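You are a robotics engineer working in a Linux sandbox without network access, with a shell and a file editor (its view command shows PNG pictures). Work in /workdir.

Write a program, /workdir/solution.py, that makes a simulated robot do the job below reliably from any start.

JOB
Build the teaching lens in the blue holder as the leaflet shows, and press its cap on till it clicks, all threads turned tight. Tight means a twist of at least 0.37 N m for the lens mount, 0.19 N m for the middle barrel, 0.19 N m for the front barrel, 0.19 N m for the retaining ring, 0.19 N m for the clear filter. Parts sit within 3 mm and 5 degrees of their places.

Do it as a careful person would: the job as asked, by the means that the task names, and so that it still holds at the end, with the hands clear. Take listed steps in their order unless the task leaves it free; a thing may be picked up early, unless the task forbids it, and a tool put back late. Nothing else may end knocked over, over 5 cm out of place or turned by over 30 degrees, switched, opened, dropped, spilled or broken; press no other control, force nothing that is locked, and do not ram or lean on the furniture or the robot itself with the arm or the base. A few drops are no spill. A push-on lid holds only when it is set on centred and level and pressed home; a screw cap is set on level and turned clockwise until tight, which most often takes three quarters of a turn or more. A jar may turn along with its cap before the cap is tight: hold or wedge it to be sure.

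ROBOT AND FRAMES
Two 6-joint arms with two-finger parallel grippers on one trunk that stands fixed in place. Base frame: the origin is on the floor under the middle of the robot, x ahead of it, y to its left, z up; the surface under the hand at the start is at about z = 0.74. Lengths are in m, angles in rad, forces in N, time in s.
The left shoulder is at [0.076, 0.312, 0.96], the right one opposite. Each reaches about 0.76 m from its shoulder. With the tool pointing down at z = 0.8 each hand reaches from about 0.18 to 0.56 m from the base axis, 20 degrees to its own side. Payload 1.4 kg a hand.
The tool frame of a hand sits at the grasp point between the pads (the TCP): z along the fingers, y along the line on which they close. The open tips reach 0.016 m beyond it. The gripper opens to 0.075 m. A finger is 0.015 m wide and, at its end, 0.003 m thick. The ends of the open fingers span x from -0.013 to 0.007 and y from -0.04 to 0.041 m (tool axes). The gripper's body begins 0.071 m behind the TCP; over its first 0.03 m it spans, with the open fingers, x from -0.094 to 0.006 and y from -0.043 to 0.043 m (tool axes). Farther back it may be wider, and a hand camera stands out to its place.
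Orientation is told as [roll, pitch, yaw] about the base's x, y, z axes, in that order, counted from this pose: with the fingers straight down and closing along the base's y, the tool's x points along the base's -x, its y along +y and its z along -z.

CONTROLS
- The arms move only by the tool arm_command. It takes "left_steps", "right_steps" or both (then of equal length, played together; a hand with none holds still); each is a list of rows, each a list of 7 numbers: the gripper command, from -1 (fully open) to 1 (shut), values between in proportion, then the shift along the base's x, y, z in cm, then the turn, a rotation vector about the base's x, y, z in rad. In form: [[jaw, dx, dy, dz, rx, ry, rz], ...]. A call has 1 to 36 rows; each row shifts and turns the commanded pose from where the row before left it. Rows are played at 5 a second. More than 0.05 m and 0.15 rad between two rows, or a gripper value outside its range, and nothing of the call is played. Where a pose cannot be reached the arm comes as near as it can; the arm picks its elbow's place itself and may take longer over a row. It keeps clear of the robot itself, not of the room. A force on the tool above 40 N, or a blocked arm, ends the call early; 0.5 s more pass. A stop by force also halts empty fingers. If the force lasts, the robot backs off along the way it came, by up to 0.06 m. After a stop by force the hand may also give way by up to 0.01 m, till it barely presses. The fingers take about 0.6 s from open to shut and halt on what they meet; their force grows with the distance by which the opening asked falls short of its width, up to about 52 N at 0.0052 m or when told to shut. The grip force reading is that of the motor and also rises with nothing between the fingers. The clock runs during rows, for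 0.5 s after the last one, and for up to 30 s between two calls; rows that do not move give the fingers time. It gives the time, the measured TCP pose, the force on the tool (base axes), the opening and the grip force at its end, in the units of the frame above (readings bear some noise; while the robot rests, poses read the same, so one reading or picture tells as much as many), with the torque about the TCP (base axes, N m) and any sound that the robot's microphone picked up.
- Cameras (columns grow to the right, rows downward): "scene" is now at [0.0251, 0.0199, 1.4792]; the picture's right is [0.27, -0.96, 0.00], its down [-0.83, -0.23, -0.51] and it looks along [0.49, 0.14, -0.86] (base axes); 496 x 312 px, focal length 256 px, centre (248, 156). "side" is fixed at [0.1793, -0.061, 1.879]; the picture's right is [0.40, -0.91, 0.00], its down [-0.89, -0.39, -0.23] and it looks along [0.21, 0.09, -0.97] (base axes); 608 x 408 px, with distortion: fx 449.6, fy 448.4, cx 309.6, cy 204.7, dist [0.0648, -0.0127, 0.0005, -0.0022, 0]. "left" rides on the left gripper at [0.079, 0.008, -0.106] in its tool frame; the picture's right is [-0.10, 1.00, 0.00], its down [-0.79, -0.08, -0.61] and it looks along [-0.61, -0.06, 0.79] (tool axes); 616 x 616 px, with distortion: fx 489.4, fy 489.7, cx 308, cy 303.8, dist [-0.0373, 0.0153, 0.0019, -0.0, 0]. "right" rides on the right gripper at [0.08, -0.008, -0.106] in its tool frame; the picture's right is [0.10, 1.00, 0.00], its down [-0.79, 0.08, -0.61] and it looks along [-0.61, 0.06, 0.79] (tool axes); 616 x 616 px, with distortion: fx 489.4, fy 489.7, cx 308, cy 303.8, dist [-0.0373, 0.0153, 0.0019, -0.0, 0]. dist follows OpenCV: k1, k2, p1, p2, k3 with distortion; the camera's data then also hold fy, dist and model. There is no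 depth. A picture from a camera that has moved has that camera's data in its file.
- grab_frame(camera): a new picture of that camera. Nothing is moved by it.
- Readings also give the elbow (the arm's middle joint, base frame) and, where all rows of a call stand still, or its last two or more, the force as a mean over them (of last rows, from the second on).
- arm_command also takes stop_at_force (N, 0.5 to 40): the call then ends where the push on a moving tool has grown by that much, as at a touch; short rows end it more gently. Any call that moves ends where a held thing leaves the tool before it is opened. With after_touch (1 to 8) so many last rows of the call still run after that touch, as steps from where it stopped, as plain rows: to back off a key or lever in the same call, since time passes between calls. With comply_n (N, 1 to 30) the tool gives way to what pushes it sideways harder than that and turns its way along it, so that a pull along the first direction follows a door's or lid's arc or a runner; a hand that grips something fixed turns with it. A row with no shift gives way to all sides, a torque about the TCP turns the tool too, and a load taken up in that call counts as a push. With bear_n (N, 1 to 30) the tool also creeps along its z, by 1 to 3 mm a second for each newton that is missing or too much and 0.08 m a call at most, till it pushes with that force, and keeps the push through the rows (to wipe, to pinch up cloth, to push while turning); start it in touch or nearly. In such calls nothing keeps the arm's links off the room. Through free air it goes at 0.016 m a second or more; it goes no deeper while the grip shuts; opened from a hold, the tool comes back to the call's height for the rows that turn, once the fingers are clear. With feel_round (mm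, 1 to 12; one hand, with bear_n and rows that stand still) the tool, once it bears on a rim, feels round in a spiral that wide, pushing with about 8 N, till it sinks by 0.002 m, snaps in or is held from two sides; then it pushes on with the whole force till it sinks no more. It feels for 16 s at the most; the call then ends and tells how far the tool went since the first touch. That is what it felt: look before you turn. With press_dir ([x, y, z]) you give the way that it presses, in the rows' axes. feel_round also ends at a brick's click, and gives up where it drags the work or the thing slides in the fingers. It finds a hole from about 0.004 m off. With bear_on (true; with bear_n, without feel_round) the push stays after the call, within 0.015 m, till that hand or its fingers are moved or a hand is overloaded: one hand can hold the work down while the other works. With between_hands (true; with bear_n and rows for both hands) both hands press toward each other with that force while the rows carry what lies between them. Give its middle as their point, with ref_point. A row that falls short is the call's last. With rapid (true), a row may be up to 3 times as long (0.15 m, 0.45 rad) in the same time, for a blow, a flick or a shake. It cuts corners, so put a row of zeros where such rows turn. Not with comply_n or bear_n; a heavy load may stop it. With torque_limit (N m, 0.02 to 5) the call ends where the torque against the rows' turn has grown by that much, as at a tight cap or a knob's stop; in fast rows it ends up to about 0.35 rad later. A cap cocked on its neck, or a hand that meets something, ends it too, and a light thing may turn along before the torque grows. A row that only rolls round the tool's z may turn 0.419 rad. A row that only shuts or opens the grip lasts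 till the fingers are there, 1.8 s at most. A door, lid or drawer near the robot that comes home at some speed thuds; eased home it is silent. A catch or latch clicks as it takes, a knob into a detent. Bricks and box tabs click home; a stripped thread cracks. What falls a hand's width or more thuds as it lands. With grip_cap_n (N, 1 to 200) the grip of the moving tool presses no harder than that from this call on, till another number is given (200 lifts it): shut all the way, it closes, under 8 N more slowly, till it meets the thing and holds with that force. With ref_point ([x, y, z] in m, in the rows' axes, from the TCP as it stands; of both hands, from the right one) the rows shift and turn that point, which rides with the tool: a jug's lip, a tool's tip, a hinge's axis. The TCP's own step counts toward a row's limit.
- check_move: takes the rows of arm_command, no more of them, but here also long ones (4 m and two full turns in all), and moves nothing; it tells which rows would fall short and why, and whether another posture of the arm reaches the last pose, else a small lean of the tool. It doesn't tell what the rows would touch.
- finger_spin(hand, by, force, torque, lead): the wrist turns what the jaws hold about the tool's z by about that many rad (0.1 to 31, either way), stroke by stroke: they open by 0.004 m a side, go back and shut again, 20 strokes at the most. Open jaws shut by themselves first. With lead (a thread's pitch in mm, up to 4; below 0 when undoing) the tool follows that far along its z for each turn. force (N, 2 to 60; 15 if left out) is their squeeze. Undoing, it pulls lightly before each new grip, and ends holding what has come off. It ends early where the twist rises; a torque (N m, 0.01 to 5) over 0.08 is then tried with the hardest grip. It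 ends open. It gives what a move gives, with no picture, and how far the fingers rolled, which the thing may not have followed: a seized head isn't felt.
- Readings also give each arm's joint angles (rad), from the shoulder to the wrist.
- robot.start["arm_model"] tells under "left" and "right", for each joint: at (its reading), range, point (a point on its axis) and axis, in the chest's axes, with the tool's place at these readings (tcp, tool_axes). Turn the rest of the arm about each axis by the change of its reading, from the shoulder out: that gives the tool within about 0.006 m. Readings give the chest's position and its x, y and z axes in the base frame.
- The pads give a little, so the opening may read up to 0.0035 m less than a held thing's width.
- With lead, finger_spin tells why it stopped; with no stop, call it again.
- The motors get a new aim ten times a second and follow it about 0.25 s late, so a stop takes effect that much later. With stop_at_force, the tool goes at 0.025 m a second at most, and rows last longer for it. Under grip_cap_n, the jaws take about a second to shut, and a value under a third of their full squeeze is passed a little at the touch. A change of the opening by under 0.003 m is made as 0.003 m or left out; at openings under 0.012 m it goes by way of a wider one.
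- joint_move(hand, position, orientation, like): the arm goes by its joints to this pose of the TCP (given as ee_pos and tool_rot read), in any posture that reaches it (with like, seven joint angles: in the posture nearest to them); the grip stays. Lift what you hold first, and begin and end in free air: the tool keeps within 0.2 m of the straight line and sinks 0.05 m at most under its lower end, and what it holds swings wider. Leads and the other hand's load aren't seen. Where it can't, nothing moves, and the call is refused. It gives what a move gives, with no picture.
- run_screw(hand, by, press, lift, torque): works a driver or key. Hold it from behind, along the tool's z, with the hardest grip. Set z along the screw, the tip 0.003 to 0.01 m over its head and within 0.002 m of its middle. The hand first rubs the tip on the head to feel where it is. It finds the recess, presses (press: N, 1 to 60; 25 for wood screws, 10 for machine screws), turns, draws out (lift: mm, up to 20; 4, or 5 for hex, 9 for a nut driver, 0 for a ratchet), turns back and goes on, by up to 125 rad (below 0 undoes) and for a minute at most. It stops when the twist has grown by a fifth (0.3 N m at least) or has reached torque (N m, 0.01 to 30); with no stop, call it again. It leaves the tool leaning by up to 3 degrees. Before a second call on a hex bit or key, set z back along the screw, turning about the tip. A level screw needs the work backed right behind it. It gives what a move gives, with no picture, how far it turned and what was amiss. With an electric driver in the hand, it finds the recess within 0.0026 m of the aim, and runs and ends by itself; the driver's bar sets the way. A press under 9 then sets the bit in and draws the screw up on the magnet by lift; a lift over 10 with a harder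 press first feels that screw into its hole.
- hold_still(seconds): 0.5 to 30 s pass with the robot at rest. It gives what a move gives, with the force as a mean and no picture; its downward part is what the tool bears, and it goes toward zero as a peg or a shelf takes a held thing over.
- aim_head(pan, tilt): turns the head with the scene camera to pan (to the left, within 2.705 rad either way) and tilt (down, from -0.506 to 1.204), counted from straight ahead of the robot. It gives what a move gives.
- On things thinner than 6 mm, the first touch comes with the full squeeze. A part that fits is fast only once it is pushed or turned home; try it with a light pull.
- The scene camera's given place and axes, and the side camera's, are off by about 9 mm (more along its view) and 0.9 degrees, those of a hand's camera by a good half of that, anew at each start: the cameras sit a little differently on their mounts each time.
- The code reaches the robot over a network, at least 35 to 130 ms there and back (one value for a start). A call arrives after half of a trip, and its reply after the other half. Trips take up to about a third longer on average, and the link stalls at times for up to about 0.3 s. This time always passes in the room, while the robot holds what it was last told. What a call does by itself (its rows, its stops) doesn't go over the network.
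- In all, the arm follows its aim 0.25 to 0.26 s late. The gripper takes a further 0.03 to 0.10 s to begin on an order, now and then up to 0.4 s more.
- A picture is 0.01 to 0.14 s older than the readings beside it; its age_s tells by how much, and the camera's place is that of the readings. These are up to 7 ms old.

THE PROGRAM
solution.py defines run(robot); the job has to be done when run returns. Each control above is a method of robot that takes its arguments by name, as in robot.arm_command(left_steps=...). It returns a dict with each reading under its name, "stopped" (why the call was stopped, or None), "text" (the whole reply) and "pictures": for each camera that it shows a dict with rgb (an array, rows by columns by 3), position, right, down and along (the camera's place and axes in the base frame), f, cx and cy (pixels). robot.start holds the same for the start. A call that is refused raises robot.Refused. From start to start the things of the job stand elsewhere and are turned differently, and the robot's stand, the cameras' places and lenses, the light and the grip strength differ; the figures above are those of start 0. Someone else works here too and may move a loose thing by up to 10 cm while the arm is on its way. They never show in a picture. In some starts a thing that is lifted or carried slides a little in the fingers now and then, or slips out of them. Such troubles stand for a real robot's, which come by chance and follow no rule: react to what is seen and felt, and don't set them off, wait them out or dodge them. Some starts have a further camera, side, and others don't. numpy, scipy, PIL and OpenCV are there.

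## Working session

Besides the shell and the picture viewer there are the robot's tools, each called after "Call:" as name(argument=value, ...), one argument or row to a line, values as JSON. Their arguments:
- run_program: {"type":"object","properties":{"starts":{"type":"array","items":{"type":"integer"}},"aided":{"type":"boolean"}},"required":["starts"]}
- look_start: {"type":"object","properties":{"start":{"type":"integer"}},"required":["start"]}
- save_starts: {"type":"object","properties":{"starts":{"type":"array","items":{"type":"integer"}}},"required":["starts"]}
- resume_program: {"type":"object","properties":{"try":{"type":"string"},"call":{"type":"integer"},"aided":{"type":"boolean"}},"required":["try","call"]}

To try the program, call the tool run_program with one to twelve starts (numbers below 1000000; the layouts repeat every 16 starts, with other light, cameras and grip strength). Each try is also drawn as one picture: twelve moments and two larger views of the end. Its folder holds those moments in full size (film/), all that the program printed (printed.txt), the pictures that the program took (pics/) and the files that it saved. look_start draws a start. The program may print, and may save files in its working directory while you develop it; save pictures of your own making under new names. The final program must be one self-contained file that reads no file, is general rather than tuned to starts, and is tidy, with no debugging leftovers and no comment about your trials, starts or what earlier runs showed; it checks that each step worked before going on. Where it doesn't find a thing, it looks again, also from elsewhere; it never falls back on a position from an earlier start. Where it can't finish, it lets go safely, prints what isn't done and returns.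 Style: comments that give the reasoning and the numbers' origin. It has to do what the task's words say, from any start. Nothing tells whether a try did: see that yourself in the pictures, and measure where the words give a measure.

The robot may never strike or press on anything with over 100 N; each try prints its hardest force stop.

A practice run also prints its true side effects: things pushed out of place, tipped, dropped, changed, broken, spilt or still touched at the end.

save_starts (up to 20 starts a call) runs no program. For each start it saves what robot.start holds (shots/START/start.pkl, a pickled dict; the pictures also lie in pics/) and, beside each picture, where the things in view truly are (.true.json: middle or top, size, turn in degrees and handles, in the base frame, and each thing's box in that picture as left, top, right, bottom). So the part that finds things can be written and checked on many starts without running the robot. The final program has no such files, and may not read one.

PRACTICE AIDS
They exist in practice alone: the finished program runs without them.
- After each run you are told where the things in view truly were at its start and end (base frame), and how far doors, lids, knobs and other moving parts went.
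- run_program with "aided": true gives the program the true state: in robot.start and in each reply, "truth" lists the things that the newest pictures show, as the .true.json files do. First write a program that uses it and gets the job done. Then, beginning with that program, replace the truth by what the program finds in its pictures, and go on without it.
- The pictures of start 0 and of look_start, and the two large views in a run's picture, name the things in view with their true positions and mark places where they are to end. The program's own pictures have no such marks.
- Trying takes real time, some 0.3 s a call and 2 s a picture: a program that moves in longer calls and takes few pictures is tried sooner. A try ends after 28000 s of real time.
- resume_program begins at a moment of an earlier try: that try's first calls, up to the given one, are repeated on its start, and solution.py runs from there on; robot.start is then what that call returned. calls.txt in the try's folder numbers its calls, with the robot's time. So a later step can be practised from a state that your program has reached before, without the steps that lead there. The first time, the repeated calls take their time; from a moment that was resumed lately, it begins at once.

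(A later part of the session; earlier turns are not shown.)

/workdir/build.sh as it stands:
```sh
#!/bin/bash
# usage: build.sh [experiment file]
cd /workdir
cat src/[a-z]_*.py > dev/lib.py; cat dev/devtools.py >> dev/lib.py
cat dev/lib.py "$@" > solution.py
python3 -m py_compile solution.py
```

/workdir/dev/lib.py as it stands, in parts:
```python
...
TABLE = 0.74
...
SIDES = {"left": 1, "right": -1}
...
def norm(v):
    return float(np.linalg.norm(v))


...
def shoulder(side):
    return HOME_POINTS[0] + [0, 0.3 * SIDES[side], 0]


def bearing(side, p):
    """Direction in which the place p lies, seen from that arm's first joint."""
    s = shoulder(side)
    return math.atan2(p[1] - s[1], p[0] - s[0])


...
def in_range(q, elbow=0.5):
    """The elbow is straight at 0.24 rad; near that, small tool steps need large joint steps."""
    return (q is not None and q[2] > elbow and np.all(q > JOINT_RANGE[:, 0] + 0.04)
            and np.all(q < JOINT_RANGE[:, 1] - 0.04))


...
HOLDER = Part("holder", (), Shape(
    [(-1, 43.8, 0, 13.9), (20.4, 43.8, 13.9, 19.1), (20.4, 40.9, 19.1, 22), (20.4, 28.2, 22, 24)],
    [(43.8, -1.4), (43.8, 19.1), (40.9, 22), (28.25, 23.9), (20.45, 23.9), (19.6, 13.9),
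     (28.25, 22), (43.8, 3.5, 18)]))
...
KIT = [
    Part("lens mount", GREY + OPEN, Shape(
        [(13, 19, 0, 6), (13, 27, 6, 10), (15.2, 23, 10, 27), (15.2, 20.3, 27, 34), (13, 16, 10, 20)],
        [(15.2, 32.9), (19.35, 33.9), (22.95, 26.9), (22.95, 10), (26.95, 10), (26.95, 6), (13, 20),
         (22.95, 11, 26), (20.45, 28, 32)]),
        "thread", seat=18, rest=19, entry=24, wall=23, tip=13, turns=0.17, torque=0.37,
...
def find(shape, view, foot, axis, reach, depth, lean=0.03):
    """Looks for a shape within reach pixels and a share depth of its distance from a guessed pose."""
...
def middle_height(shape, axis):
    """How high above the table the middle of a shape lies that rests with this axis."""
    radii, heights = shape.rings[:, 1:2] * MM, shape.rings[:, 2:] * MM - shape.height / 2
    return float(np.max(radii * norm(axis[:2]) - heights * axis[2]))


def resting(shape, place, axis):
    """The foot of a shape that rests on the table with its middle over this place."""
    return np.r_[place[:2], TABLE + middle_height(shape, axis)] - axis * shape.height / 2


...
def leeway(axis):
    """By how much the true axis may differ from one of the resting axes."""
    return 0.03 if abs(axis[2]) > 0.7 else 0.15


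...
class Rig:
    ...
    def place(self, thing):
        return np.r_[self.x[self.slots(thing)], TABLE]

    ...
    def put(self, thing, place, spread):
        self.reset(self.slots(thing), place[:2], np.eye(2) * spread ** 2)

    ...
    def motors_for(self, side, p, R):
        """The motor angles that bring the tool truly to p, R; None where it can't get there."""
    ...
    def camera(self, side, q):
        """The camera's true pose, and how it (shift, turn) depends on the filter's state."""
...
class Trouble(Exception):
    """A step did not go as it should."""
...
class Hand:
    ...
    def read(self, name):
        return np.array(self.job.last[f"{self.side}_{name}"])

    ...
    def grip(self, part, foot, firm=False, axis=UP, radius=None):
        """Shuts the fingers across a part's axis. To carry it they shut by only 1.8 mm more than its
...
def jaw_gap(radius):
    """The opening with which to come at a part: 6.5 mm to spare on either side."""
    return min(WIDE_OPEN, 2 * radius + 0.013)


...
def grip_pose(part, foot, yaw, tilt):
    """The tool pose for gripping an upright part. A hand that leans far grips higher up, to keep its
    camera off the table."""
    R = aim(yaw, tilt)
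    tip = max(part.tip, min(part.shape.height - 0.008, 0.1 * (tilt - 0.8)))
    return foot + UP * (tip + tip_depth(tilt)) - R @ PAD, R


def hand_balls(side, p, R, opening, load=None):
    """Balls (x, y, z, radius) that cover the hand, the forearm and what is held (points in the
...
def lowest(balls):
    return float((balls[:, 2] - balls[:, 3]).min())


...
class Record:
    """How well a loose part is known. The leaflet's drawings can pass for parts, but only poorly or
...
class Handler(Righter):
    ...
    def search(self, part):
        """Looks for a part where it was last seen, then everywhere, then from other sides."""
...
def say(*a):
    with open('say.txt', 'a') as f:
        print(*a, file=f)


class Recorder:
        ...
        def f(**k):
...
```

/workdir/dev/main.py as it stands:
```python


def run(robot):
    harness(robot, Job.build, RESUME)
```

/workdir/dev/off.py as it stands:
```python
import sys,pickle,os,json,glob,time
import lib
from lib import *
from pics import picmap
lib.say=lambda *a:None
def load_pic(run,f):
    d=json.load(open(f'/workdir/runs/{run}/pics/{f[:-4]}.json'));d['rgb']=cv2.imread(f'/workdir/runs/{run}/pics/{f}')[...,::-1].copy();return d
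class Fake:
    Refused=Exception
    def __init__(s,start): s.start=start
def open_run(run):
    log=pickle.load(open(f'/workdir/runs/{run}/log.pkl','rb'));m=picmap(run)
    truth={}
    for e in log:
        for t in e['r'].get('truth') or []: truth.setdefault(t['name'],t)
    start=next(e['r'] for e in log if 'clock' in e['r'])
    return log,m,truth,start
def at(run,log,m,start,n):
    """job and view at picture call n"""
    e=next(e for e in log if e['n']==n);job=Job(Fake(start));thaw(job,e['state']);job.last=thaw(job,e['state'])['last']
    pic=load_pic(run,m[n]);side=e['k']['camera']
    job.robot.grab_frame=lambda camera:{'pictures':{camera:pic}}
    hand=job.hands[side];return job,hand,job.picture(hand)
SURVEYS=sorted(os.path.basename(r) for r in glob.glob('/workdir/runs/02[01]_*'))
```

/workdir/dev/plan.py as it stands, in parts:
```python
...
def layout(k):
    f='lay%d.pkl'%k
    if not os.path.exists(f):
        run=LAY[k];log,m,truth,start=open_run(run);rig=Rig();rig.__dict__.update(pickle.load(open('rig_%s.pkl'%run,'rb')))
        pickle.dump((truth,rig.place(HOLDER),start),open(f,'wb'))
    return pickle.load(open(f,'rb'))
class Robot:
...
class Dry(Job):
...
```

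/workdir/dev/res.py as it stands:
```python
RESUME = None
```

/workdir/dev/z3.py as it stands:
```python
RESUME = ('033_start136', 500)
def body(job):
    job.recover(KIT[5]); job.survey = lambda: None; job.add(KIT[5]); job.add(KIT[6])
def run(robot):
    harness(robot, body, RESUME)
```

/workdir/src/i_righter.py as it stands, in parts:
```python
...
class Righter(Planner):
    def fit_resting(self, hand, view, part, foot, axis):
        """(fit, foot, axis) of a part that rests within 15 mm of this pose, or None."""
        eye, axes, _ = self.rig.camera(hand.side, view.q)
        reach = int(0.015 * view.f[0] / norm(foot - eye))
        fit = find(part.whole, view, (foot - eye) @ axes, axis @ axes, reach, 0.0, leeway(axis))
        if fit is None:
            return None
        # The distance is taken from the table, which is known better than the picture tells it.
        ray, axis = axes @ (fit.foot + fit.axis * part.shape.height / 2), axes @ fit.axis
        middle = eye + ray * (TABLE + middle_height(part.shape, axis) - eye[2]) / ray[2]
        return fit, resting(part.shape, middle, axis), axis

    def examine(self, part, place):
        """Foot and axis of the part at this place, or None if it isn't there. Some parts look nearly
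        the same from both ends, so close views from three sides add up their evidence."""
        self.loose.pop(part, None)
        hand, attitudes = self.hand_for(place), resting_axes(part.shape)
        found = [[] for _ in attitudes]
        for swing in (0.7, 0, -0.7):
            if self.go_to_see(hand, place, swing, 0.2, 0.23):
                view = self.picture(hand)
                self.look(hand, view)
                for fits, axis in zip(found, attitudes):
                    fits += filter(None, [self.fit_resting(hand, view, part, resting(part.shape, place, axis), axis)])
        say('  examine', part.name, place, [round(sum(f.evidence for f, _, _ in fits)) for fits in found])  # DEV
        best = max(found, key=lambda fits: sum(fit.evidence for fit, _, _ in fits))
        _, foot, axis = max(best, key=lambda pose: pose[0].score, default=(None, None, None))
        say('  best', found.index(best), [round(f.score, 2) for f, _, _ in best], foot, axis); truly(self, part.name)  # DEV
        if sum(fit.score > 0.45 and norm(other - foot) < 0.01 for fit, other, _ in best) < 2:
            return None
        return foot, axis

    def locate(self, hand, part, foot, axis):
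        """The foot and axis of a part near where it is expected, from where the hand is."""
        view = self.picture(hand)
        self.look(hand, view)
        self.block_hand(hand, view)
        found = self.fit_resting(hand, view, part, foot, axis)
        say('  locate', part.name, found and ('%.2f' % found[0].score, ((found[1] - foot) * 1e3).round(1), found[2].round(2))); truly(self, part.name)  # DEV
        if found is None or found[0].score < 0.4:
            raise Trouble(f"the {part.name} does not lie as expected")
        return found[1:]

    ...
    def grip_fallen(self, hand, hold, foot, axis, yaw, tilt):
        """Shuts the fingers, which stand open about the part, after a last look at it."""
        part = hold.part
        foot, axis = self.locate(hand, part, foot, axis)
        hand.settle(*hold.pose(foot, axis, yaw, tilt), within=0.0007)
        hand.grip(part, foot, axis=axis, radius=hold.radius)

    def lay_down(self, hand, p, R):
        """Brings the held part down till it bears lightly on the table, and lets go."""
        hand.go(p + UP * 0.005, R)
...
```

```bash
cd /workdir; python3 - <<'EOF'
import re
p='src/i_righter.py'
s=open(p).read()
old=s[s.index('    def fit_resting'):s.index('    def examine')]
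new='''    def fit_near(self, hand, view, part, foot, axis, depth):
        """(fit, foot, axis) of a part that lies within 15 mm of this pose, or None."""
        eye, axes, _ = self.rig.camera(hand.side, view.q)
        reach = int(0.015 * view.f[0] / norm(foot - eye))
        fit = find(part.whole, view, (foot - eye) @ axes, axis @ axes, reach, depth, leeway(axis))
        return fit and (fit, eye + axes @ fit.foot, axes @ fit.axis)

    def fit_resting(self, hand, view, part, place, axis):
        """Like fit_near for a view from above, where the table tells the distance best."""
        found = self.fit_near(hand, view, part, resting(part.shape, place, axis), axis, 0.0)
        if found is None:
            return None
        eye, (fit, foot, axis) = self.rig.camera(hand.side, view.q)[0], found
        ray = foot + axis * part.shape.height / 2 - eye
        middle = eye + ray * (TABLE + middle_height(part.shape, axis) - eye[2]) / ray[2]
        return fit, resting(part.shape, middle, axis), axis

'''
s=s.replace(old,new)
s=s.replace("self.fit_resting(hand, view, part, resting(part.shape, place, axis), axis)","self.fit_resting(hand, view, part, place, axis)")
s=s.replace("found = self.fit_resting(hand, view, part, foot, axis)","found = self.fit_near(hand, view, part, foot, axis, 0.08)")
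s=s.replace('''        hand.grip(part, foot, axis=axis, radius=hold.radius)
''','''        hand.grip(part, foot, axis=axis, radius=hold.radius)
        if hand.read("finger_force") < 2:
            raise Trouble(f"the fingers have missed the {part.name}")
''')
open(p,'w').write(s)
EOF
grep -n "op \|set right\|locate" runs/040_start157/say.txt | grep -A3 locate | cut -c1-220 | head -60; ./build.sh dev/z3.py
```

```text
94:  locate flat lens cell ('0.91', array([-0. , -0.2,  0. ]), array([0., 0., 1.]))
96:#93 t=172 r rows 2 p [ 0.4884 -0.2642  0.8205] yaw 1.59 F [3.5, -1.1, -0.1] T [0.02, 0.03, 0.02] op 0.049 0.1   
97:#94 t=174 r rows 6 p [ 0.4899 -0.2645  0.7676] yaw 1.59 F [-0.8, -0.1, 0.3] T [0.02, 0.01, 0.03] op 0.049 0.0   
99:  locate flat lens cell ('0.91', array([ 0.2, -0.6, -0. ]), array([0., 0., 1.]))
101:#97 t=176 r rows 2 p [ 0.49   -0.2645  0.7629] yaw 1.59 F [-0.2, 0.9, 0.5] T [0.02, 0.03, 0.02] op 0.049 0.2   
102:#98 t=177 r rows 2 p [ 0.4888 -0.2641  0.7609] yaw 1.59 F [1.8, 0.0, 0.3] T [0.0, 0.02, 0.03] op 0.049 0.1   
103:#99 t=178 r rows 2 p [ 0.489  -0.2657  0.7609] yaw 1.59 F [-0.9, -0.5, 0.2] T [0.04, 0.01, 0.0] op 0.049 0.1   
--
112:  locate flat lens cell ('0.98', array([-3.6, -2.1,  0.4]), array([0.03, 0.01, 1.  ]))
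114:#109 t=197 r rows 2 p [ 0.457  -0.2657  0.7627] yaw -1.10 F [-1.0, -0.2, 0.1] T [0.02, 0.03, -0.03] op 0.0478 0.0   
115:#110 t=198 r rows 2 p [ 0.4575 -0.2658  0.7623] yaw -1.10 F [1.1, 0.1, -1.1] T [0.0, 0.03, 0.0] op 0.0478 0.0   
116:#111 t=199 r rows 2 p [ 0.4561 -0.2662  0.7611] yaw -1.10 F [-0.7, 0.2, 0.6] T [0.02, 0.0, 0.03] op 0.0478 0.1   
--
127:  locate flat lens cell ('0.59', array([ 3.2,  1.7, -0. ]), array([-0.46,  0.89,  0.  ]))
129:#123 t=218 r rows 2 p [ 0.4659 -0.2685  0.7659] yaw -1.10 F [-1.9, 0.9, 0.4] T [-0.01, -0.07, -0.01] op 0.0478 0.0   
130:#124 t=220 r rows 2 p [ 0.4652 -0.2676  0.7648] yaw -1.10 F [-0.5, 0.2, 0.5] T [-0.01, 0.02, 0.01] op 0.0478 0.0   
131:#125 t=221 r rows 1 p [ 0.4649 -0.2661  0.7647] yaw -1.10 F [0.0, -0.1, 0.67] T [0.01, -0.03, 0.0] op 0.035 11.3   
--
171:  locate flat lens cell ('0.82', array([ 0.3,  0.5, -0. ]), array([-0., -0., -1.]))
173:#167 t=297 r rows 2 p [ 0.4577 -0.265   0.8171] yaw 1.60 F [-1.2, -0.1, 0.3] T [-0.03, -0.02, 0.0] op 0.049 0.1   
174:#168 t=299 r rows 6 p [ 0.4584 -0.2651  0.763 ] yaw 1.60 F [-0.2, 0.4, -0.3] T [-0.01, 0.0, 0.0] op 0.049 0.1   
176:  locate flat lens cell ('0.73', array([ 0. , -0.5,  0. ]), array([-0.,  0., -1.]))
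178:#171 t=301 r rows 2 p [ 0.4587 -0.2655  0.7598] yaw 1.60 F [-0.1, -0.2, 0.1] T [-0.06, 0.02, -0.05] op 0.049 0.1   
179:#172 t=302 r rows 2 p [ 0.4565 -0.2656  0.7579] yaw 1.60 F [0.2, 0.1, 0.7] T [-0.03, 0.03, -0.03] op 0.049 0.1   
180:#173 t=304 r rows 2 p [ 0.4566 -0.2641  0.7579] yaw 1.59 F [0.1, 0.5, 1.8] T [0.01, 0.02, -0.02] op 0.049 0.1   
--
192:  locate flat lens cell ('0.67', array([ 0.4, -5.2,  0.2]), array([ 0.01, -0.01, -1.  ]))
194:#186 t=324 r rows 2 p [ 0.4274 -0.2611  0.7594] yaw -1.10 F [-0.5, 0.6, 0.6] T [0.02, 0.02, -0.01] op 0.0481 0.0   
195:#187 t=325 r rows 2 p [ 0.4261 -0.262   0.7572] yaw -1.10 F [-0.4, 0.7, -0.2] T [0.04, 0.01, 0.0] op 0.0481 0.0   
196:#188 t=326 r rows 2 p [ 0.4246 -0.2626  0.7564] yaw -1.10 F [0.4, -0.6, -0.3] T [0.01, 0.04, -0.01] op 0.0481 0.1   
--
206:  locate flat lens cell ('0.88', array([ -1.4, -14. ,   0.5]), array([-0.4 ,  0.92, -0.04]))
208:#199 t=345 r rows 2 p [ 0.4224 -0.2641  0.7624] yaw -1.10 F [-0.2, 1.3, 0.2] T [0.02, -0.01, -0.02] op 0.049 0.1   
209:#200 t=346 r rows 2 p [ 0.4213 -0.266   0.7616] yaw -1.10 F [1.0, 0.0, -0.8] T [0.02, 0.01, 0.0] op 0.049 0.0   
210:#201 t=347 r rows 2 p [ 0.4213 -0.2657  0.7621] yaw -1.10 F [1.3, 1.9, -0.4] T [0.0, 0.03, -0.02] op 0.049 0.1   
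--
242:  locate flat lens cell ('0.93', array([-0.5, -0.7,  0. ]), array([0., 0., 1.]))
244:#229 t=398 r rows 2 p [ 0.4347 -0.2725  0.8185] yaw 1.59 F [0.0, 0.6, 0.3] T [0.0, 0.07, -0.01] op 0.049 0.1   
245:#230 t=400 r rows 6 p [ 0.4361 -0.2728  0.7665] yaw 1.59 F [-0.2, -0.6, -0.2] T [0.0, -0.01, -0.01] op 0.049 0.1   
247:  locate flat lens cell ('0.90', array([-0.2,  0.8,  0. ]), array([0., 0., 1.]))
249:#233 t=402 r rows 2 p [ 0.4346 -0.2725  0.7614] yaw 1.59 F [0.8, -0.6, 0.4] T [-0.04, -0.03, -0.03] op 0.049 0.0   
250:#234 t=403 r rows 2 p [ 0.434  -0.2718  0.7607] yaw 1.59 F [0.1, 0.5, 0.5] T [0.04, -0.01, 0.01] op 0.049 0.1   
251:#235 t=404 r rows 2 p [ 0.4345 -0.2704  0.7607] yaw 1.59 F [0.7, 0.0, 0.5] T [0.0, 0.03, -0.01] op 0.049 0.0   
--
262:  locate flat lens cell ('0.97', array([-2.4, -0.8,  0.2]), array([0.02, 0.  , 1.  ]))
264:#247 t=425 r rows 2 p [ 0.4291 -0.2674  0.7628] yaw -1.09 F [-2.1, 1.5, 0.1] T [-0.03, -0.06, -0.01] op 0.0478 0.1   
265:#248 t=426 r rows 2 p [ 0.4282 -0.2682  0.761 ] yaw -1.10 F [-0.9, 0.0, 0.6] T [0.0, 0.02, 0.02] op 0.0478 0.0   
266:#249 t=427 r rows 2 p [ 0.4286 -0.2683  0.7608] yaw -1.10 F [-0.4, 0.1, 1.1] T [-0.01, -0.01, 0.03] op 0.0478 0.1   
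--
307:  locate flat lens cell ('0.80', array([-1.2, -0.5, -0. ]), array([-0.44,  0.9 , -0.  ]))
309:#292 t=501 r rows 2 p [ 0.4242 -0.2665  0.8224] yaw 2.03 F [1.0, 0.1, -0.3] T [0.02, 0.02, 0.0] op 0.049 0.1   
310:#293 t=503 r rows 6 p [ 0.4248 -0.2664  0.7696] yaw 2.03 F [0.0, -0.4, 0.2] T [0.03, 0.04, 0.0] op 0.049 0.0   
312:  locate flat lens cell ('0.73', array([-0.4,  1.3, -0. ]), array([-0.45,  0.89,  0.  ]))
314:#296 t=506 r rows 2 p [ 0.4246 -0.2657  0.7662] yaw 2.03 F [0.6, -0.5, 0.9] T [-0.01, 0.05, -0.03] op 0.049 0.1   
315:#297 t=507 r rows 2 p [ 0.4246 -0.2646  0.7652] yaw 2.03 F [-0.6, 0.0, 0.6] T [0.03, 0.01, -0.01] op 0.049 0.2   
316:#298 t=508 r rows 1 p [ 0.4241 -0.2647  0.7645] yaw 2.03 F [-0.01, -0.36, 0.95] T [-0.01, -0.02, 0.03] op 0.0352 14.8   
--
327:  locate flat lens cell ('0.64', array([-0.3, -2.8, -0. ]), array([ 0.45, -0.89,  0.  ]))
329:#310 t=529 r rows 2 p [ 0.4342 -0.2764  0.7668] yaw -1.10 F [0.5, 0.8, 0.8] T [-0.01, 0.02, 0.0] op 0.0481 0.0   
330:#311 t=530 r rows 2 p [ 0.4326 -0.2761  0.7647] yaw -1.10 F [-0.7, -0.1, 0.2] T [-0.02, -0.01, 0.01] op 0.0481 0.1   
```

```bash
cd /workdir; python3 - <<'EOF'
import glob,re,collections
for d in sorted(glob.glob('runs/036_*')+glob.glob('runs/040_*')):
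    L=open(d+'/say.txt').read().split('\n')
    out=collections.defaultdict(list); part=None; n=0
    for l in L:
        m=re.match(r'  locate (\D+) \(',l)
        if m: part=m.group(1); n=1
        m=re.search(r'rows 1 .* op ([\d.]+) ([\d.]+)',l)
        if m and n: out[part].append((m.group(1),m.group(2))); n=0
    print(d,dict(out))
EOF
```

```text
runs/036_start144 {'lens mount': [('0.0456', '15.4'), ('0.0456', '15.2'), ('0.0533', '14.9')]}
runs/036_start145 {'small lens cell': [('0.0292', '15.9'), ('0.0292', '15.7'), ('0.0295', '15.7'), ('0.0292', '16.3'), ('0.0292', '15.8'), ('0.0292', '17.3'), ('0.0292', '16.5'), ('0.0292', '17.0')]}
runs/036_start149 {'flat lens cell': [('0.049', '0.2')]}
runs/036_start150 {'focus ring': [('0.0528', '3.0'), ('0.0534', '1.7'), ('0.054', '2.5'), ('0.0551', '1.8'), ('0.0551', '0.8'), ('0.053', '1.6'), ('0.053', '2.0'), ('0.0549', '0.1'), ('0.0532', '2.5')]}
runs/036_start153 {}
runs/036_start155 {'front cap': [('0.0699', '0.0')]}
runs/040_start157 {'flat lens cell': [('0.035', '13.3'), ('0.035', '14.0'), ('0.035', '11.3'), ('0.035', '14.1'), ('0.035', '12.6'), ('0.0352', '16.1'), ('0.035', '13.7'), ('0.035', '13.4'), ('0.0352', '14.8'), ('0.035', '10.8')]}
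runs/040_start158 {'retaining ring': [('0.0576', '8.8'), ('0.0575', '10.8'), ('0.0571', '9.1'), ('0.0575', '8.0'), ('0.0575', '10.4'), ('0.0575', '11.1'), ('0.0571', '6.9'), ('0.0571', '10.8'), ('0.0571', '7.4'), ('0.0571', '11.2')]}
runs/040_start159 {'front cap': [('0.0559', '4.7'), ('0.056', '6.4'), ('0.0562', '5.8'), ('0.056', '5.5'), ('0.0551', '50.5'), ('0.056', '4.7'), ('0.0559', '5.1'), ('0.0562', '6.4'), ('0.056', '6.9'), ('0.056', '6.2'), ('0.0562', '6.8'), ('0.056', '7.2'), ('0.056', '5.1'), ('0.0559', '4.5'), ('0.056', '5.6')]}
runs/040_start160 {'lens mount': [('0.0456', '7.8'), ('0.0455', '15.4'), ('0.0675', '0.0')]}
```

Call:
resume_program(
  try="033_start136",
  call=500,
  aided=true,
)

```text
start 136: the program ran to its end; ended at 969 s after 174 calls; force stops 0; side effects: none; picture: runs/042_start136/film.png
truly, at the start (base frame, m): small lens cell middle [0.429, 0.316, 0.752], turned 82.0 degrees; aperture ring middle [0.426, 0.231, 0.749], turned -42.0 degrees; iris unit middle [0.701, 0.401, 0.749], turned -140.0 degrees; flat lens cell middle [0.415, -0.133, 0.747], turned -121.0 degrees; focus ring middle [0.514, 0.354, 0.752], turned -141.0 degrees; large lens cell middle [0.571, 0.496, 0.75], turned -96.0 degrees; lens mount middle [0.569, 0.001, 0.757], turned -164.0 degrees; middle barrel middle [0.651, -0.132, 0.76], turned -71.0 degrees; front barrel middle [0.356, -0.059, 0.762], turned -4.0 degrees; retaining ring middle [0.656, -0.256, 0.751], turned 72.0 degrees; clear filter middle [0.617, 0.273, 0.745], turned -73.0 degrees; front cap middle [0.355, 0.117, 0.746], turned -165.0 degrees
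truly, at the end (base frame, m): aperture ring middle [0.52, 0.14, 0.777], turned -52.0 degrees; iris unit middle [0.52, 0.14, 0.825], turned -166.0 degrees; flat lens cell middle [0.52, 0.141, 0.839], turned -90.0 degrees; focus ring middle [0.52, 0.14, 0.807], turned -167.0 degrees; large lens cell middle [0.571, 0.496, 0.75], turned -96.0 degrees; lens mount middle [0.52, 0.14, 0.775], turned 180.0 degrees; middle barrel middle [0.52, 0.14, 0.806], turned 10.0 degrees; front barrel middle [0.356, -0.059, 0.762], turned -4.0 degrees; retaining ring middle [0.656, -0.256, 0.751], turned 72.0 degrees; clear filter middle [0.617, 0.273, 0.745], turned -73.0 degrees; front cap middle [0.355, 0.117, 0.746], turned -165.0 degrees; leaflet middle [0.814, 0.14, 0.873], turned -90.0 degrees
```

```bash
cd /workdir; sed -i 's/        if hand.read("finger_force") < 2:/        if hand.read("finger_force") < 2 and not part.soft:/' src/i_righter.py; grep -n "locate\|TROUBLE\|examine\|best\|set right\|CHECK\|TIME\|search\|fallen\|fetch\|relay" runs/042_start136/say.txt | cut -c1-200
```

```text
8:search flat lens cell [0.4687 0.0011 0.74  ] False
15:  fallen? [('0.49', [0.418, -0.1, 0.761])]
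23:  examine flat lens cell [ 0.4183 -0.1004  0.7539] [-7, 296, 1, 0, -5, 5, -31, -53, -30, -62, -68, -71, -38, -29, -11, 18, 6, -20, 0, -37, -37, -38, -51, -32, -38, -21]
24:  best 1 [0.82, 0.68, 0.72] [ 0.4194 -0.1049  0.7551] [-0.0016 -0.0052 -1.    ]
26:set right flat lens cell right [2.   0.32 2.  ] (array([ 0.3732, -0.1676,  0.74  ]), np.float64(-0.5000000000000002))
30:  locate flat lens cell ('0.81', array([ 0.5, -0.9,  0.9]), array([-0.,  0., -1.]))
35:  locate flat lens cell ('0.80', array([ 0.4,  0.2, -1.7]), array([-0.,  0., -1.]))
51:  locate flat lens cell ('0.70', array([-2.5, -0.8, -2. ]), array([ 0.01, -0.01, -1.  ]))
63:  locate flat lens cell ('0.76', array([ 0.9,  7.7, -2.9]), array([-0.91,  0.42,  0.03]))
75:search flat lens cell [ 0.3741 -0.1678  0.74  ] False
87:  examine flat lens cell [ 0.3731 -0.1662  0.74  ] [297, 33, 19, 27, 15, 10, -1, 6, -11, -9, -11, -32, 18, 13, 38, 22, 22, 22, 18, 17, -9, -4, -14, -46, -26, 12]
88:  best 0 [0.9, 0.76, 0.87] [ 0.3727 -0.1667  0.74  ] [ 0.0009 -0.0022  1.    ]
90:fetch flat lens cell [ 0.3727 -0.1667  0.74  ] [ 0.   -0.98  0.42]
120:== CHECKPOINT 608 hover flat lens cell
143:== CHECKPOINT 620 built flat lens cell
144:fetch focus ring [0.5169 0.3524 0.74  ] [0.   0.11 0.42]
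172:== CHECKPOINT 644 hover focus ring
231:== CHECKPOINT 674 built focus ring
232:TIME wall 280 cpu 29 {'arm_command': 188, 'hold_still': 26, 'grab_frame': 36}
```

```bash
cd /workdir; cat dev/plan.py | head -80; cat dev/z1.py
```

```text
# dry run of the planning, with an ideal arm and perfect sight
from off import *
import random
LAY={int(r.split('start')[1])%16:r for r in SURVEYS}
HOLD={}
def layout(k):
    f='lay%d.pkl'%k
    if not os.path.exists(f):
        run=LAY[k];log,m,truth,start=open_run(run);rig=Rig();rig.__dict__.update(pickle.load(open('rig_%s.pkl'%run,'rb')))
        pickle.dump((truth,rig.place(HOLDER),start),open(f,'wb'))
    return pickle.load(open(f,'rb'))
class Robot:
    Refused=Exception
    def __init__(s,start): s.start=start;s.state={k:v for k,v in start.items() if k!='truth'};s.rows=0;s.gap=(1,None);s.pgap=(1,None)
    def arm_command(s,**k):
        side='left' if 'left_steps' in k else 'right';job=s.job;hand=job.hands[side];p,R=hand.reading()
        for row in k[side+'_steps']:
            p=p+np.array(row[1:4])/100;R=rot(row[4:])@R;s.rows+=1
            q=inverse(side,p,R);assert in_range(q,0.25),(side,p,q)
            pt,Rt=job.rig.tool(side,q);op=max((1-row[0])/2*0.075,2*hand.load.wall if hand.load else 0)
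            b=hand_balls(side,pt,Rt,op,hull_points(hand.load.shape,*hand.grasp)[::2] if hand.load else None)
            L=s.leaf;n=heading(math.radians(L['yaw']+90));t=np.array([-n[1],n[0],0]);d=b[:,:3]-np.r_[L['centre'][:2],TABLE]
            u,v,h=d@n+L['size'][1]/2,abs(d@t)-L['size'][0]/2,d[:,2]
            front=(-u+0.5*h)*0.894;g=np.max([front,v,h-0.265],0)-b[:,3]
            if g.min()<s.gap[0]: s.gap=(g.min(),s.doing,pt.round(3))
            others=[(*s.true[x][:2],x.shape.radius,TABLE+x.shape.height) for x in s.true if x is not hand.load and norm((s.true[x]-pt)[:2])>0.02]
            g=gap_to_posts(b,others)
            if g<s.pgap[0]: s.pgap=(g,s.doing,pt.round(3))
        s.state[side+'_ee_pos']=p;s.state[side+'_tool_rot']=Rotation.from_matrix(R@DOWN).as_euler('xyz');s.state[side+'_opening']=(1-row[0])/2*0.075;s.state[side+'_finger_force']=15.0;s.state['stopped']=None
        return dict(s.state)
    def hold_still(s,**k): return dict(s.state)
class Dry(Job):
    def picture(s,hand): s.npic+=1;return None
    def look(s,hand,view=None,seen=(),only=None):
        if view is None: s.npic+=1
        for p in s.loose: s.loose[p].sure=True
        return {p:None for p in [HOLDER,*s.loose]}
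    scan=look
    def measure_load(s,hand,view): s.robot.true.pop(hand.load,None)
    def lower(s,hand,base,yaw,entry):
        z=hand.load.rest if entry else 0
        if not entry: s.robot.true[hand.load]=base
        hand.go(*hand.pose_to_hold(base+UP*z,yaw));return z
    def screw(s,hand,part):
        s.fastened=True;t=s.building_tilts(part)[0];lo,hi=s.swing_range(hand,part,t);s.txt.append('swing %.1f'%(hi-lo))
        p,R=hand.pose();hand.move(s.swung(p,R,lo-yaw_of(R),0.1));p,R=hand.pose();hand.move(s.swung(p,R,hi-yaw_of(R),0.1));p,R=hand.pose();hand.move(s.swung(p,R,(hi+lo)/2-yaw_of(R),0.1))
    def press(s,hand): s.fastened=True
    def place_on_lens(s,hand,view,part): return s.rig.place(HOLDER)+UP*part.seat,0
    def pick(s,hand,part,yaw,tilt):
        r=s.robot;r.doing=part.name
        if s.rng.random()<s.pmove:
            for _ in range(100):
                q=s.rig.place(part)+heading(s.rng.uniform(0,6.3))*s.rng.uniform(0.04,0.1)
                if 0.27<q[0]<0.66 and -0.5<q[1]<0.7 and gap_to_posts(np.array([[*q,part.shape.radius]]),s.posts([part]))>0.015:
                    s.rig.put(part,q,0.001);r.true[part]=q;s.txt.append('moved %s %s'%(part.name,q[:2].round(2)));return False
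        return Job.pick(s,hand,part,yaw,tilt)
def work(a):
    k,seed=a;truth,H,start=layout(k);r=Robot(start);job=Dry(r);r.job=job;r.leaf=truth['leaflet'];job.txt=txt=[];job.npic=0;r.doing='survey'
    lib.say=lambda *a:txt.append(' '.join(map(str,a))) if a[0] in('relay','search') else None;lib.truly=lib.checkpoint=lambda *a:None
    job.rng=rng=np.random.default_rng(seed*16+k);job.pmove=0.15 if seed else 0;rig=job.rig
    for side in SIDES:
        if seed: rig.x[rig.first[side]+rig.ZEROS]=rng.normal(0,0.03,6);rig.x[rig.first[side]+rig.FOOT[:2]]=rng.normal(0,0.008,2)
    rig.put(HOLDER,H,0.001);r.true={}
    for p in KIT: rig.put(p,np.array(truth[p.name]['centre']),0.001);job.loose[p]=Record();job.loose[p].sure=True;r.true[p]=rig.place(p)
    t0=time.time();res='ok'
    try:
        for hand in job.hands.values(): hand.move(line(*hand.pose(), *PARK[hand.side], 0.04, 0.12))
        miss=[t[:2].round(2).tolist() for t in STATIONS if not job.go_to_see(job.hand_for(t),t)]
        cal=[sum(job.go_to_see(h,H,*v) for v in CALIBRATION_VIEWS) for h in job.hands.values()]
        if miss or min(cal)<5: txt.append('unseen %s cal %s'%(miss,cal))
        job.survey=lambda:None;job.build()
    except Exception as e:
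        import traceback
        res='FAIL %r %s'%(e,' < '.join(f.name for f in traceback.extract_tb(sys.exc_info()[2])[:0:-1]))
    sw=[float(t[6:]) for t in txt if t.startswith('swing')]
    return '%d/%d %s %.0fs leaf %.0f %s parts %.0f %s swing %s | %s'%(k,seed,res,time.time()-t0,r.gap[0]*1e3,r.gap[1] if r.gap[0]<0.015 else '',r.pgap[0]*1e3,r.pgap[1] if r.pgap[0]<0.003 else '',min(sw,default=0),'; '.join(t.replace('relay ','').replace(' lens cell','') for t in txt if not t.startswith('swing')) if res!='ok' or V else sum(t.startswith('relay') for t in txt))
V=os.environ.get('V')
if __name__=='__main__':
    from multiprocessing import Pool
    ks=eval(sys.argv[1]);seeds=eval(sys.argv[2])
def true_pose(job, part):
    t = job.robot.truth[part.name]; say('  RAW', {k: v for k, v in t.items() if k != 'box'})
    return t


def photos(job, hand, target, tag):
    say('== PHOTOS', tag)
    for sw, t, d in ((0, -0.3, 0.2), (0.7, 0.1, 0.2), (-0.7, 0.3, 0.2), (0, 0.5, 0.21), (0, 0, 0.3)):
        hand.jaw = -1.0
        for tilt in np.arange(t, 0.75, 0.1):
            pose = job.viewpoint(hand, target + UP * 0.015, bearing(hand.side, target) + sw, tilt, d)
            if hand.reaches(*pose) and job.travel_gap(hand, *pose) > 0.022 and job.route(hand, hand.pose(), pose):
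                job.travel(hand, *pose); job.look(hand); break


def body(job):
    job.survey(); job.take_stock(); checkpoint(job, 'surveyed')
    c = np.array(job.robot.truth['lens mount']['centre'])
    k = min(range(16), key=lambda k: norm(np.array(pickle.load(open('/workdir/dev/lay%d.pkl' % k, 'rb'))[0]['lens mount']['centre']) - c))
    part = KIT[{14: 9, 13: 5, 12: 10, 15: 11}.get(k, k)]; say('PART', part.name)
    for goal, tag in ((2, 'inverted'), (1, 'lying')):
        job.loose.pop(part)
        hand, spot = job.set_right(part, job.rig.place(part), UP, goal=goal)
        photos(job, hand, spot, tag); t = true_pose(job, part); checkpoint(job, tag)
        for _ in range(3):
            try:
                job.take_stock(); break
            except Trouble as e:
                say('TROUBLE', e)
        t = true_pose(job, part); say('RESULT', tag, part.name, t['tilt'], ((job.rig.place(part) - t['centre'])[:2] * 1e3).round(1))
        checkpoint(job, 'righted')
        if t['tilt'] > 10: break


def run(robot):
    harness(robot, body, RESUME)
```

```bash
cd /workdir; ./build.sh dev/res.py dev/main.py; export OMP_NUM_THREADS=1 OPENBLAS_NUM_THREADS=1; cd dev; timeout 560 python3 plan.py "range(16)" "[0]" 2>&1 | cut -c1-200
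```

```text
0/0 ok 15s leaf 57  parts 17  swing 2.4 | 3
1/0 ok 13s leaf 32  parts 21  swing 2.4 | 2
2/0 ok 14s leaf 37  parts 14  swing 2.4 | 3
3/0 ok 15s leaf 73  parts 19  swing 1.8 | 4
4/0 ok 18s leaf 96  parts 18  swing 2.4 | 4
5/0 ok 14s leaf 33  parts 15  swing 2.4 | 5
6/0 ok 14s leaf 42  parts 17  swing 2.4 | 4
7/0 ok 13s leaf 29  parts 19  swing 2.4 | 3
8/0 ok 13s leaf 23  parts 16  swing 2.4 | 3
9/0 FAIL DeadEnd('the retaining ring could not be fitted') add < build 12s leaf 123  parts 21  swing 2.4 | middle barrel right 0.14 0.35; flat right -0.08 0.35; front barrel right 0.29 0.35
10/0 ok 12s leaf 64  parts 14  swing 2.4 | 3
11/0 ok 13s leaf 32  parts 19  swing 2.4 | 4
12/0 ok 13s leaf 54  parts 15  swing 2.4 | 3
13/0 ok 13s leaf 62  parts 14  swing 2.4 | 4
14/0 ok 13s leaf 88  parts 14  swing 2.4 | 3
Trouble: the retaining ring could not be taken
Trouble: the retaining ring could not be taken
Trouble: the retaining ring could not be taken
Trouble: the retaining ring could not be taken
Trouble: the retaining ring could not be taken
Trouble: the retaining ring could not be taken
15/0 ok 13s leaf 35  parts 6  swing 1.8 | 5
```

```bash
cd /workdir/dev; export OMP_NUM_THREADS=1; cat > t70.py <<'EOF'
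from plan import *
for k in range(16):
    truth,H,start=layout(k);r=Robot(start);job=Dry(r);rig=job.rig;rig.put(HOLDER,H,0.001)
    for p in KIT:
        c=np.array(truth[p.name]['centre']);rig.put(p,c,0.001);job.loose[p]=Record()
    out=[]
    for p in KIT:
        foot=rig.place(p)
        d=min(norm((foot-shoulder(s))[:2]) for s in SIDES)
        if d>0.6:
            best=[]
            for s,h in job.hands.items():
                for tilt in np.arange(0.35,1.3,0.03):
                    for sw in np.arange(-0.6,0.61,0.15):
                        pose=grip_pose(p,foot,bearing(s,foot)+sw,tilt);q=rig.motors_for(s,*pose)
                        if q is None: continue
                        b=hand_balls(s,*pose,jaw_gap(p.wall));body=b[b[:,3]>0]
                        if lowest(body)>TABLE+0.001 and in_range(q,0.3): best.append((round(q[2],2),s,round(tilt,2),round(sw,2)))
            out.append((p.name,foot[:2].round(3).tolist(),round(d,3),max(best,default=None)))
    print(k,out)
EOF
python3 t70.py 2>&1 | sed 's/np.float64//g' | cut -c1-400
```

```text
0 []
1 [('retaining ring', [0.605, 0.022], 0.612, ((1.55), 'left', (0.98), (0.0)))]
2 [('small lens cell', [0.68, -0.006], 0.686, ((1.0), 'right', (1.01), (0.0))), ('aperture ring', [0.634, 0.603], 0.649, ((1.24), 'left', (0.95), (0.0)))]
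3 [('clear filter', [0.606, -0.014], 0.616, ((1.45), 'right', (0.92), (0.0)))]
4 [('iris unit', [0.667, 0.447], 0.625, ((1.46), 'left', (0.98), (0.0)))]
5 [('clear filter', [0.662, 0.252], 0.604, ((1.53), 'left', (0.92), (0.0))), ('front cap', [0.618, 0.04], 0.616, ((1.45), 'left', (0.92), (0.0)))]
6 [('iris unit', [0.613, 0.601], 0.63, ((1.43), 'left', (0.98), (0.0))), ('retaining ring', [0.651, -0.148], 0.61, ((1.56), 'right', (0.98), (0.0)))]
7 [('aperture ring', [0.645, 0.462], 0.607, ((1.54), 'left', (0.95), (0.0)))]
8 [('middle barrel', [0.651, -0.132], 0.614, ((1.65), 'right', (1.1), (0.0))), ('iris unit', [0.701, 0.401], 0.649, ((1.29), 'left', (0.98), (0.0)))]
9 [('retaining ring', [0.754, -0.134], 0.714, ((0.5), 'right', (0.98), (0.0)))]
10 [('lens mount', [0.603, 0.576], 0.609, ((1.65), 'left', (1.07), (0.0))), ('small lens cell', [0.685, -0.221], 0.63, ((1.46), 'right', (1.01), (0.0)))]
11 [('front barrel', [0.631, 0.046], 0.625, ((1.58), 'left', (1.1), (0.0))), ('front cap', [0.671, -0.156], 0.628, ((1.37), 'right', (0.92), (0.0)))]
12 [('middle barrel', [0.638, 0.036], 0.635, ((1.52), 'left', (1.1), (0.0))), ('large lens cell', [0.645, 0.137], 0.607, ((1.57), 'left', (0.98), (0.0)))]
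13 [('clear filter', [0.648, 0.501], 0.621, ((1.41), 'left', (0.92), (0.0)))]
14 []
15 [('iris unit', [0.635, 0.101], 0.608, ((1.57), 'left', (0.98), (0.0))), ('front cap', [0.647, 0.009], 0.655, ((1.15), 'left', (0.92), (0.0)))]
```

```bash
cd /workdir; grep -n "reaches(\|elbow" old/src_1500/*.py | cut -c1-200; for d in runs/*; do n=${d##*start}; if [ $((n%16)) = 9 ] && [ -f $d/say.txt ]; then echo $d; grep -n "relay retaining\|fetch retaining\|TROUBLE\|DONE\|ERROR" $d/say.txt | cut -c1-160 | head -8; fi; done
```

```text
old/src_1500/a_geometry.py:122:    """Joint angles (elbow up) for a tool pose, or None. The last two axes meet in the wrist point,
old/src_1500/a_geometry.py:137:    elbow = bend - math.atan2(0.245, 0.06) + math.pi / 2
old/src_1500/a_geometry.py:138:    return np.array([-s * azimuth, lift, elbow, pitch - lift - elbow + math.pi,
old/src_1500/a_geometry.py:143:def in_range(q, elbow=0.5):
old/src_1500/a_geometry.py:144:    """The elbow is straight at 0.24 rad; near that, small tool steps need large joint steps."""
old/src_1500/a_geometry.py:145:    return (q is not None and q[2] > elbow and np.all(q > JOINT_RANGE[:, 0] + 0.04)
old/src_1500/e_hand.py:38:    def reaches(self, p, R, elbow=0.5):
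old/src_1500/e_hand.py:39:        return in_range(self.rig.motors_for(self.side, p, R), elbow)
old/src_1500/f_plan.py:45:    elbow, wrist, last = chain.points[2:5]
old/src_1500/f_plan.py:47:    arm = [motor] + [wrist + (elbow - wrist) * k / 6 for k in range(7)]
old/src_1500/h_planner.py:42:                    if hand.reaches(np.r_[p[:2], z] + shift, R, 0.36):
old/src_1500/h_planner.py:50:                if self.travel_gap(hand, p, R) < need or not hand.reaches(p, R, 0.36):
old/src_1500/h_planner.py:92:            if hand.reaches(*pose) and self.travel_gap(hand, *pose) > 0.03 and self.route(hand, hand.pose(), pose):
old/src_1500/h_planner.py:102:        if not (lowest(body) > TABLE + 0.001 and hand.reaches(p, R, 0.45)
old/src_1500/h_planner.py:103:                and hand.reaches(p + UP * clear_height(hand.side, p, R), R, 0.4)):
old/src_1500/h_planner.py:111:        first of the tilts, the hand in line with the arm, and the elbow not nearly straight."""
old/src_1500/h_planner.py:121:                    elbow = self.rig.motors_for(hand.side, *grip_pose(part, foot, yaw, tilt))[2]
old/src_1500/h_planner.py:122:                    grips.append((cost + 100 * max(0.0, 0.012 - gap) + 2 * max(0.0, 0.7 - elbow), yaw, tilt))
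old/src_1500/h_planner.py:130:            if all(hand.reaches(*grip_pose(part, place + UP * (lens_height(part) + 0.015), bearing("left", place) + s,
old/src_1500/i_handler.py:108:            if hand.reaches(*pose) and self.travel_gap(hand, *pose) > 0.016:
old/src_1500/j_job.py:54:                if not hand.reaches(*grip_pose(part, base + UP * (part.rest + 0.003), yaw + step, tilt), 0.6):
runs/021_start105
runs/022_start105
runs/031_start9
987:fetch retaining ring [ 0.758  -0.1405  0.74  ] None
988:relay retaining ring right 0.22 0.95
1026:fetch retaining ring [0.4233 0.0027 0.74  ] [ 0.   -0.69  0.42]
1329:DONE
runs/032_start121
506:TROUBLE stopped in row 4 (left hand): the held thing left the tool; the commanded pose is now the measured one [('iris unit', array([0.4158, 0.5607, 0.7931]
772:TROUBLE stopped in row 4 (right hand): the held thing left the tool; the commanded pose is now the measured one [('front barrel', array([ 0.5615, -0.1617,  
969:TROUBLE stopped in row 6 (left hand): the held thing left the tool; the commanded pose is now the measured one [('large lens cell', array([0.3889, 0.2973, 0
1167:fetch retaining ring [ 0.746 -0.151  0.74 ] None
1168:relay retaining ring right 0.21 0.98
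1211:fetch retaining ring [0.422  0.0026 0.74  ] [ 0.   -0.69  0.42]
1530:DONE
runs/033_start121
848:TROUBLE stopped in row 4 (right hand): the held thing left the tool; the commanded pose is now the measured one [('front barrel', array([ 0.5611, -0.1623,  
1082:fetch retaining ring [ 0.7452 -0.1526  0.74  ] None
1083:relay retaining ring right 0.21 0.98
1128:fetch retaining ring [0.4236 0.0017 0.74  ] [ 0.   -0.69  0.42]
1424:DONE
runs/033_start137
961:fetch retaining ring [ 0.7463 -0.1606  0.74  ] None
962:relay retaining ring right 0.20 0.98
1006:fetch retaining ring [0.4223 0.0021 0.74  ] [ 0.   -0.69  0.42]
1374:DONE
runs/036_start153
98:ERROR set_right:1564 < body:2229 DeadEnd("the retaining ring lies where it can't be set right")
```

```bash
cd /workdir/dev; cat t60.py; sed -n 988,1012p ../runs/031_start9/say.txt | cut -c1-170;  sed -n 962,990p ../runs/033_start137/say.txt | cut -c1-170
```

```text
from off import *
run=sys.argv[1];log=pickle.load(open(f'/workdir/runs/{run}/log.pkl','rb'));side=sys.argv[4]
for e in log:
    if int(sys.argv[2])<=e['n']<=int(sys.argv[3]) and 'clock' in e['r']:
        r=e['r'];print(e['n'],e['name'],r['clock'],r[side+'_ee_pos'],r[side+'_tool_rot'],r[side+'_joint angles'],r[side+'_force'])
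relay retaining ring right 0.22 0.95
#732 t=1097 l rows 22 p [0.2381 0.518  0.9602] yaw 0.60 F [-0.75, -1.01, -0.36] T [0.01, 0.01, 0.04] op 0.0549 0.0   
#733 t=1102 r rows 22 p [ 0.6909 -0.1581  0.8168] yaw 0.22 F [-3.29, -0.95, 0.45] T [-0.02, -0.01, -0.01] op 0.0707 0.1   
#735 picture right
#736 t=1107 r rows 9 p [ 0.7497 -0.1429  0.8251] yaw 0.22 F [-5.44, -1.31, 0.24] T [0.0, 0.02, 0.0] op 0.0707 0.1   
#737 t=1109 r rows 6 p [ 0.7519 -0.1441  0.7759] yaw 0.22 F [5.2, 1.4, -0.7] T [0.0, 0.07, -0.02] op 0.0707 0.1   
#740 picture right
#741 t=1113 r rows 2 p [ 0.7502 -0.1429  0.7697] yaw 0.22 F [-1.5, -0.8, 0.2] T [-0.03, 0.01, 0.01] op 0.0707 0.1   
#742 t=1114 r rows 2 p [ 0.7522 -0.1423  0.7692] yaw 0.23 F [-0.9, 0.2, 0.8] T [0.01, -0.03, 0.02] op 0.0707 0.1   
#743 t=1115 r rows 2 p [ 0.7524 -0.1423  0.7707] yaw 0.23 F [-0.1, -0.5, 1.0] T [0.0, -0.01, 0.0] op 0.0707 0.1   
#744 t=1116 r rows 2 p [ 0.7505 -0.1428  0.766 ] yaw 0.23 F [-2.3, -1.2, 0.9] T [-0.01, -0.01, -0.02] op 0.0707 0.0   
#745 t=1117 r rows 1 p [ 0.7518 -0.1424  0.7676] yaw 0.22 F [-0.25, -0.19, 0.4] T [-0.02, 0.05, -0.05] op 0.0574 14.8   
#746 t=1118 r rows 4 p [ 0.7465 -0.143   0.8081] yaw 0.22 F [-4.5, -0.4, -1.0] T [0.02, -0.01, 0.02] op 0.0574 14.9   
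#749 picture right
  load retaining ring ('score 0.78', 1, [-1.1, -1.2, 0.8], [-0.0, 0.3, 0.1])
#750 t=1126 r rows 23 p [ 0.4118 -0.0077  0.8195] yaw 0.69 F [0.64, 0.36, -0.89] T [-0.02, 0.02, 0.02] op 0.0574 14.8   
#752 picture right
  load retaining ring ('score 0.78', 1, [-0.1, -0.1, 0.4], [0.2, 0.1, -0.2])
  seen holder ('score 0.73 share 0.40', [0.6, 0.2, 1.7])
#753 t=1130 r rows 5 p [ 0.4119 -0.0076  0.7778] yaw 0.69 F [0.0, -0.5, -0.2] T [-0.03, -0.02, -0.01] op 0.0574 15.0   
    foot [-2.3 -2.6 10.5]
#754 t=1131 r rows 2 p [ 0.4109 -0.0073  0.7718] yaw 0.69 F [0.0, -0.4, -0.5] T [-0.01, 0.02, 0.0] op 0.0574 15.3   
    foot [-3.1 -2.5  4.5]
#755 t=1132 r rows 2 p [ 0.412  -0.0064  0.7657] yaw 0.69 F [-0.1, -0.2, 0.1] T [0.0, -0.02, 0.0] op 0.0574 14.6   
    foot [-1.7 -1.2 -1.1]
relay retaining ring right 0.20 0.98
#718 t=1035 l rows 23 p [0.2414 0.5204 0.9606] yaw 0.60 F [-0.68, -0.65, -0.32] T [0.0, 0.01, -0.05] op 0.0544 0.0   
#719 t=1041 r rows 25 p [ 0.7369 -0.1618  0.8255] yaw 0.20 F [-4.68, -1.37, 0.13] T [0.01, -0.04, -0.01] op 0.0706 0.0   
#721 picture right
#722 t=1044 r rows 3 p [ 0.738  -0.1627  0.8256] yaw 0.20 F [0.89, -0.06, -0.59] T [-0.02, -0.04, 0.03] op 0.0706 0.0   
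#723 t=1046 r rows 6 p [ 0.7381 -0.1628  0.7757] yaw 0.20 F [1.4, -0.3, -0.1] T [-0.01, 0.02, -0.02] op 0.0706 0.0   
#725 picture right
#726 t=1048 r rows 2 p [ 0.7368 -0.1628  0.7678] yaw 0.20 F [-0.8, -1.0, 0.3] T [0.0, 0.0, 0.01] op 0.0706 0.0   
#727 t=1049 r rows 2 p [ 0.7402 -0.162   0.7695] yaw 0.20 F [-0.6, -0.1, -0.4] T [0.02, 0.0, 0.01] op 0.0706 0.1   
#728 t=1050 r rows 2 p [ 0.7402 -0.162   0.769 ] yaw 0.20 F [-2.3, -0.2, 1.0] T [0.05, -0.03, 0.0] op 0.0706 0.0   
#729 t=1051 r rows 2 p [ 0.7362 -0.1633  0.7594] yaw 0.20 F [1.4, 0.1, 0.0] T [0.0, 0.01, -0.01] op 0.0706 0.0   
#730 t=1052 r rows 1 p [ 0.7359 -0.1619  0.7585] yaw 0.20 F [1.11, 0.47, 0.19] T [0.0, 0.03, 0.0] op 0.0578 10.9   
#731 t=1053 r rows 2 p [ 0.7375 -0.163   0.7586] yaw 0.20 F [3.0, 0.9, 0.6] T [0.0, 0.03, 0.01] op 0.0578 10.6   
#732 t=1054 r rows 1 p [ 0.7368 -0.1632  0.7576] yaw 0.20 F [2.54, 0.52, -0.57] T [0.04, -0.02, -0.03] op 0.0706 0.1   
#733 t=1055 r rows 2 p [ 0.7364 -0.1632  0.7616] yaw 0.20 F [-0.7, -0.2, -0.8] T [0.0, -0.01, -0.01] op 0.0706 0.1   
#734 t=1056 r rows 2 p [ 0.7413 -0.1621  0.7716] yaw 0.20 F [0.4, 0.0, -0.3] T [0.0, 0.0, 0.0] op 0.0706 0.0   
#735 t=1057 r rows 2 p [ 0.7389 -0.1619  0.767 ] yaw 0.20 F [6.0, 1.1, -1.0] T [0.0, 0.06, 0.06] op 0.0706 0.0   
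#736 t=1058 r rows 1 p [ 0.7376 -0.1622  0.7661] yaw 0.20 F [0.93, 0.26, 0.15] T [0.01, 0.03, 0.0] op 0.0574 9.9   
#737 t=1059 r rows 4 p [ 0.7332 -0.1632  0.815 ] yaw 0.20 F [-0.6, -0.2, -0.8] T [0.02, 0.01, 0.03] op 0.0574 9.5   
#739 picture right
  load retaining ring ('score 0.73', 1, [-0.9, -0.7, 1.1], [-0.1, 0.1, 0.2])
#740 t=1066 r rows 22 p [ 0.4096 -0.0088  0.8172] yaw 0.69 F [0.65, 0.62, -0.99] T [-0.01, -0.01, 0.0] op 0.0574 9.9   
#742 picture right
  load retaining ring ('score 0.74', 1, [-0.2, -0.1, 0.2], [0.0, -0.1, -0.0])
  seen holder ('score 0.72 share 0.44', [0.6, 0.6, 1.1])
#743 t=1069 r rows 5 p [ 0.4101 -0.0093  0.7739] yaw 0.69 F [0.1, 0.7, 1.0] T [-0.07, 0.06, -0.02] op 0.0574 9.7   
    foot [-1.7 -3.1  8.4]
#744 t=1070 r rows 2 p [ 0.4088 -0.0097  0.7661] yaw 0.69 F [-0.3, -0.5, -0.2] T [0.01, -0.01, 0.0] op 0.0574 9.4   
    foot [-3.6 -3.4  0.3]
```

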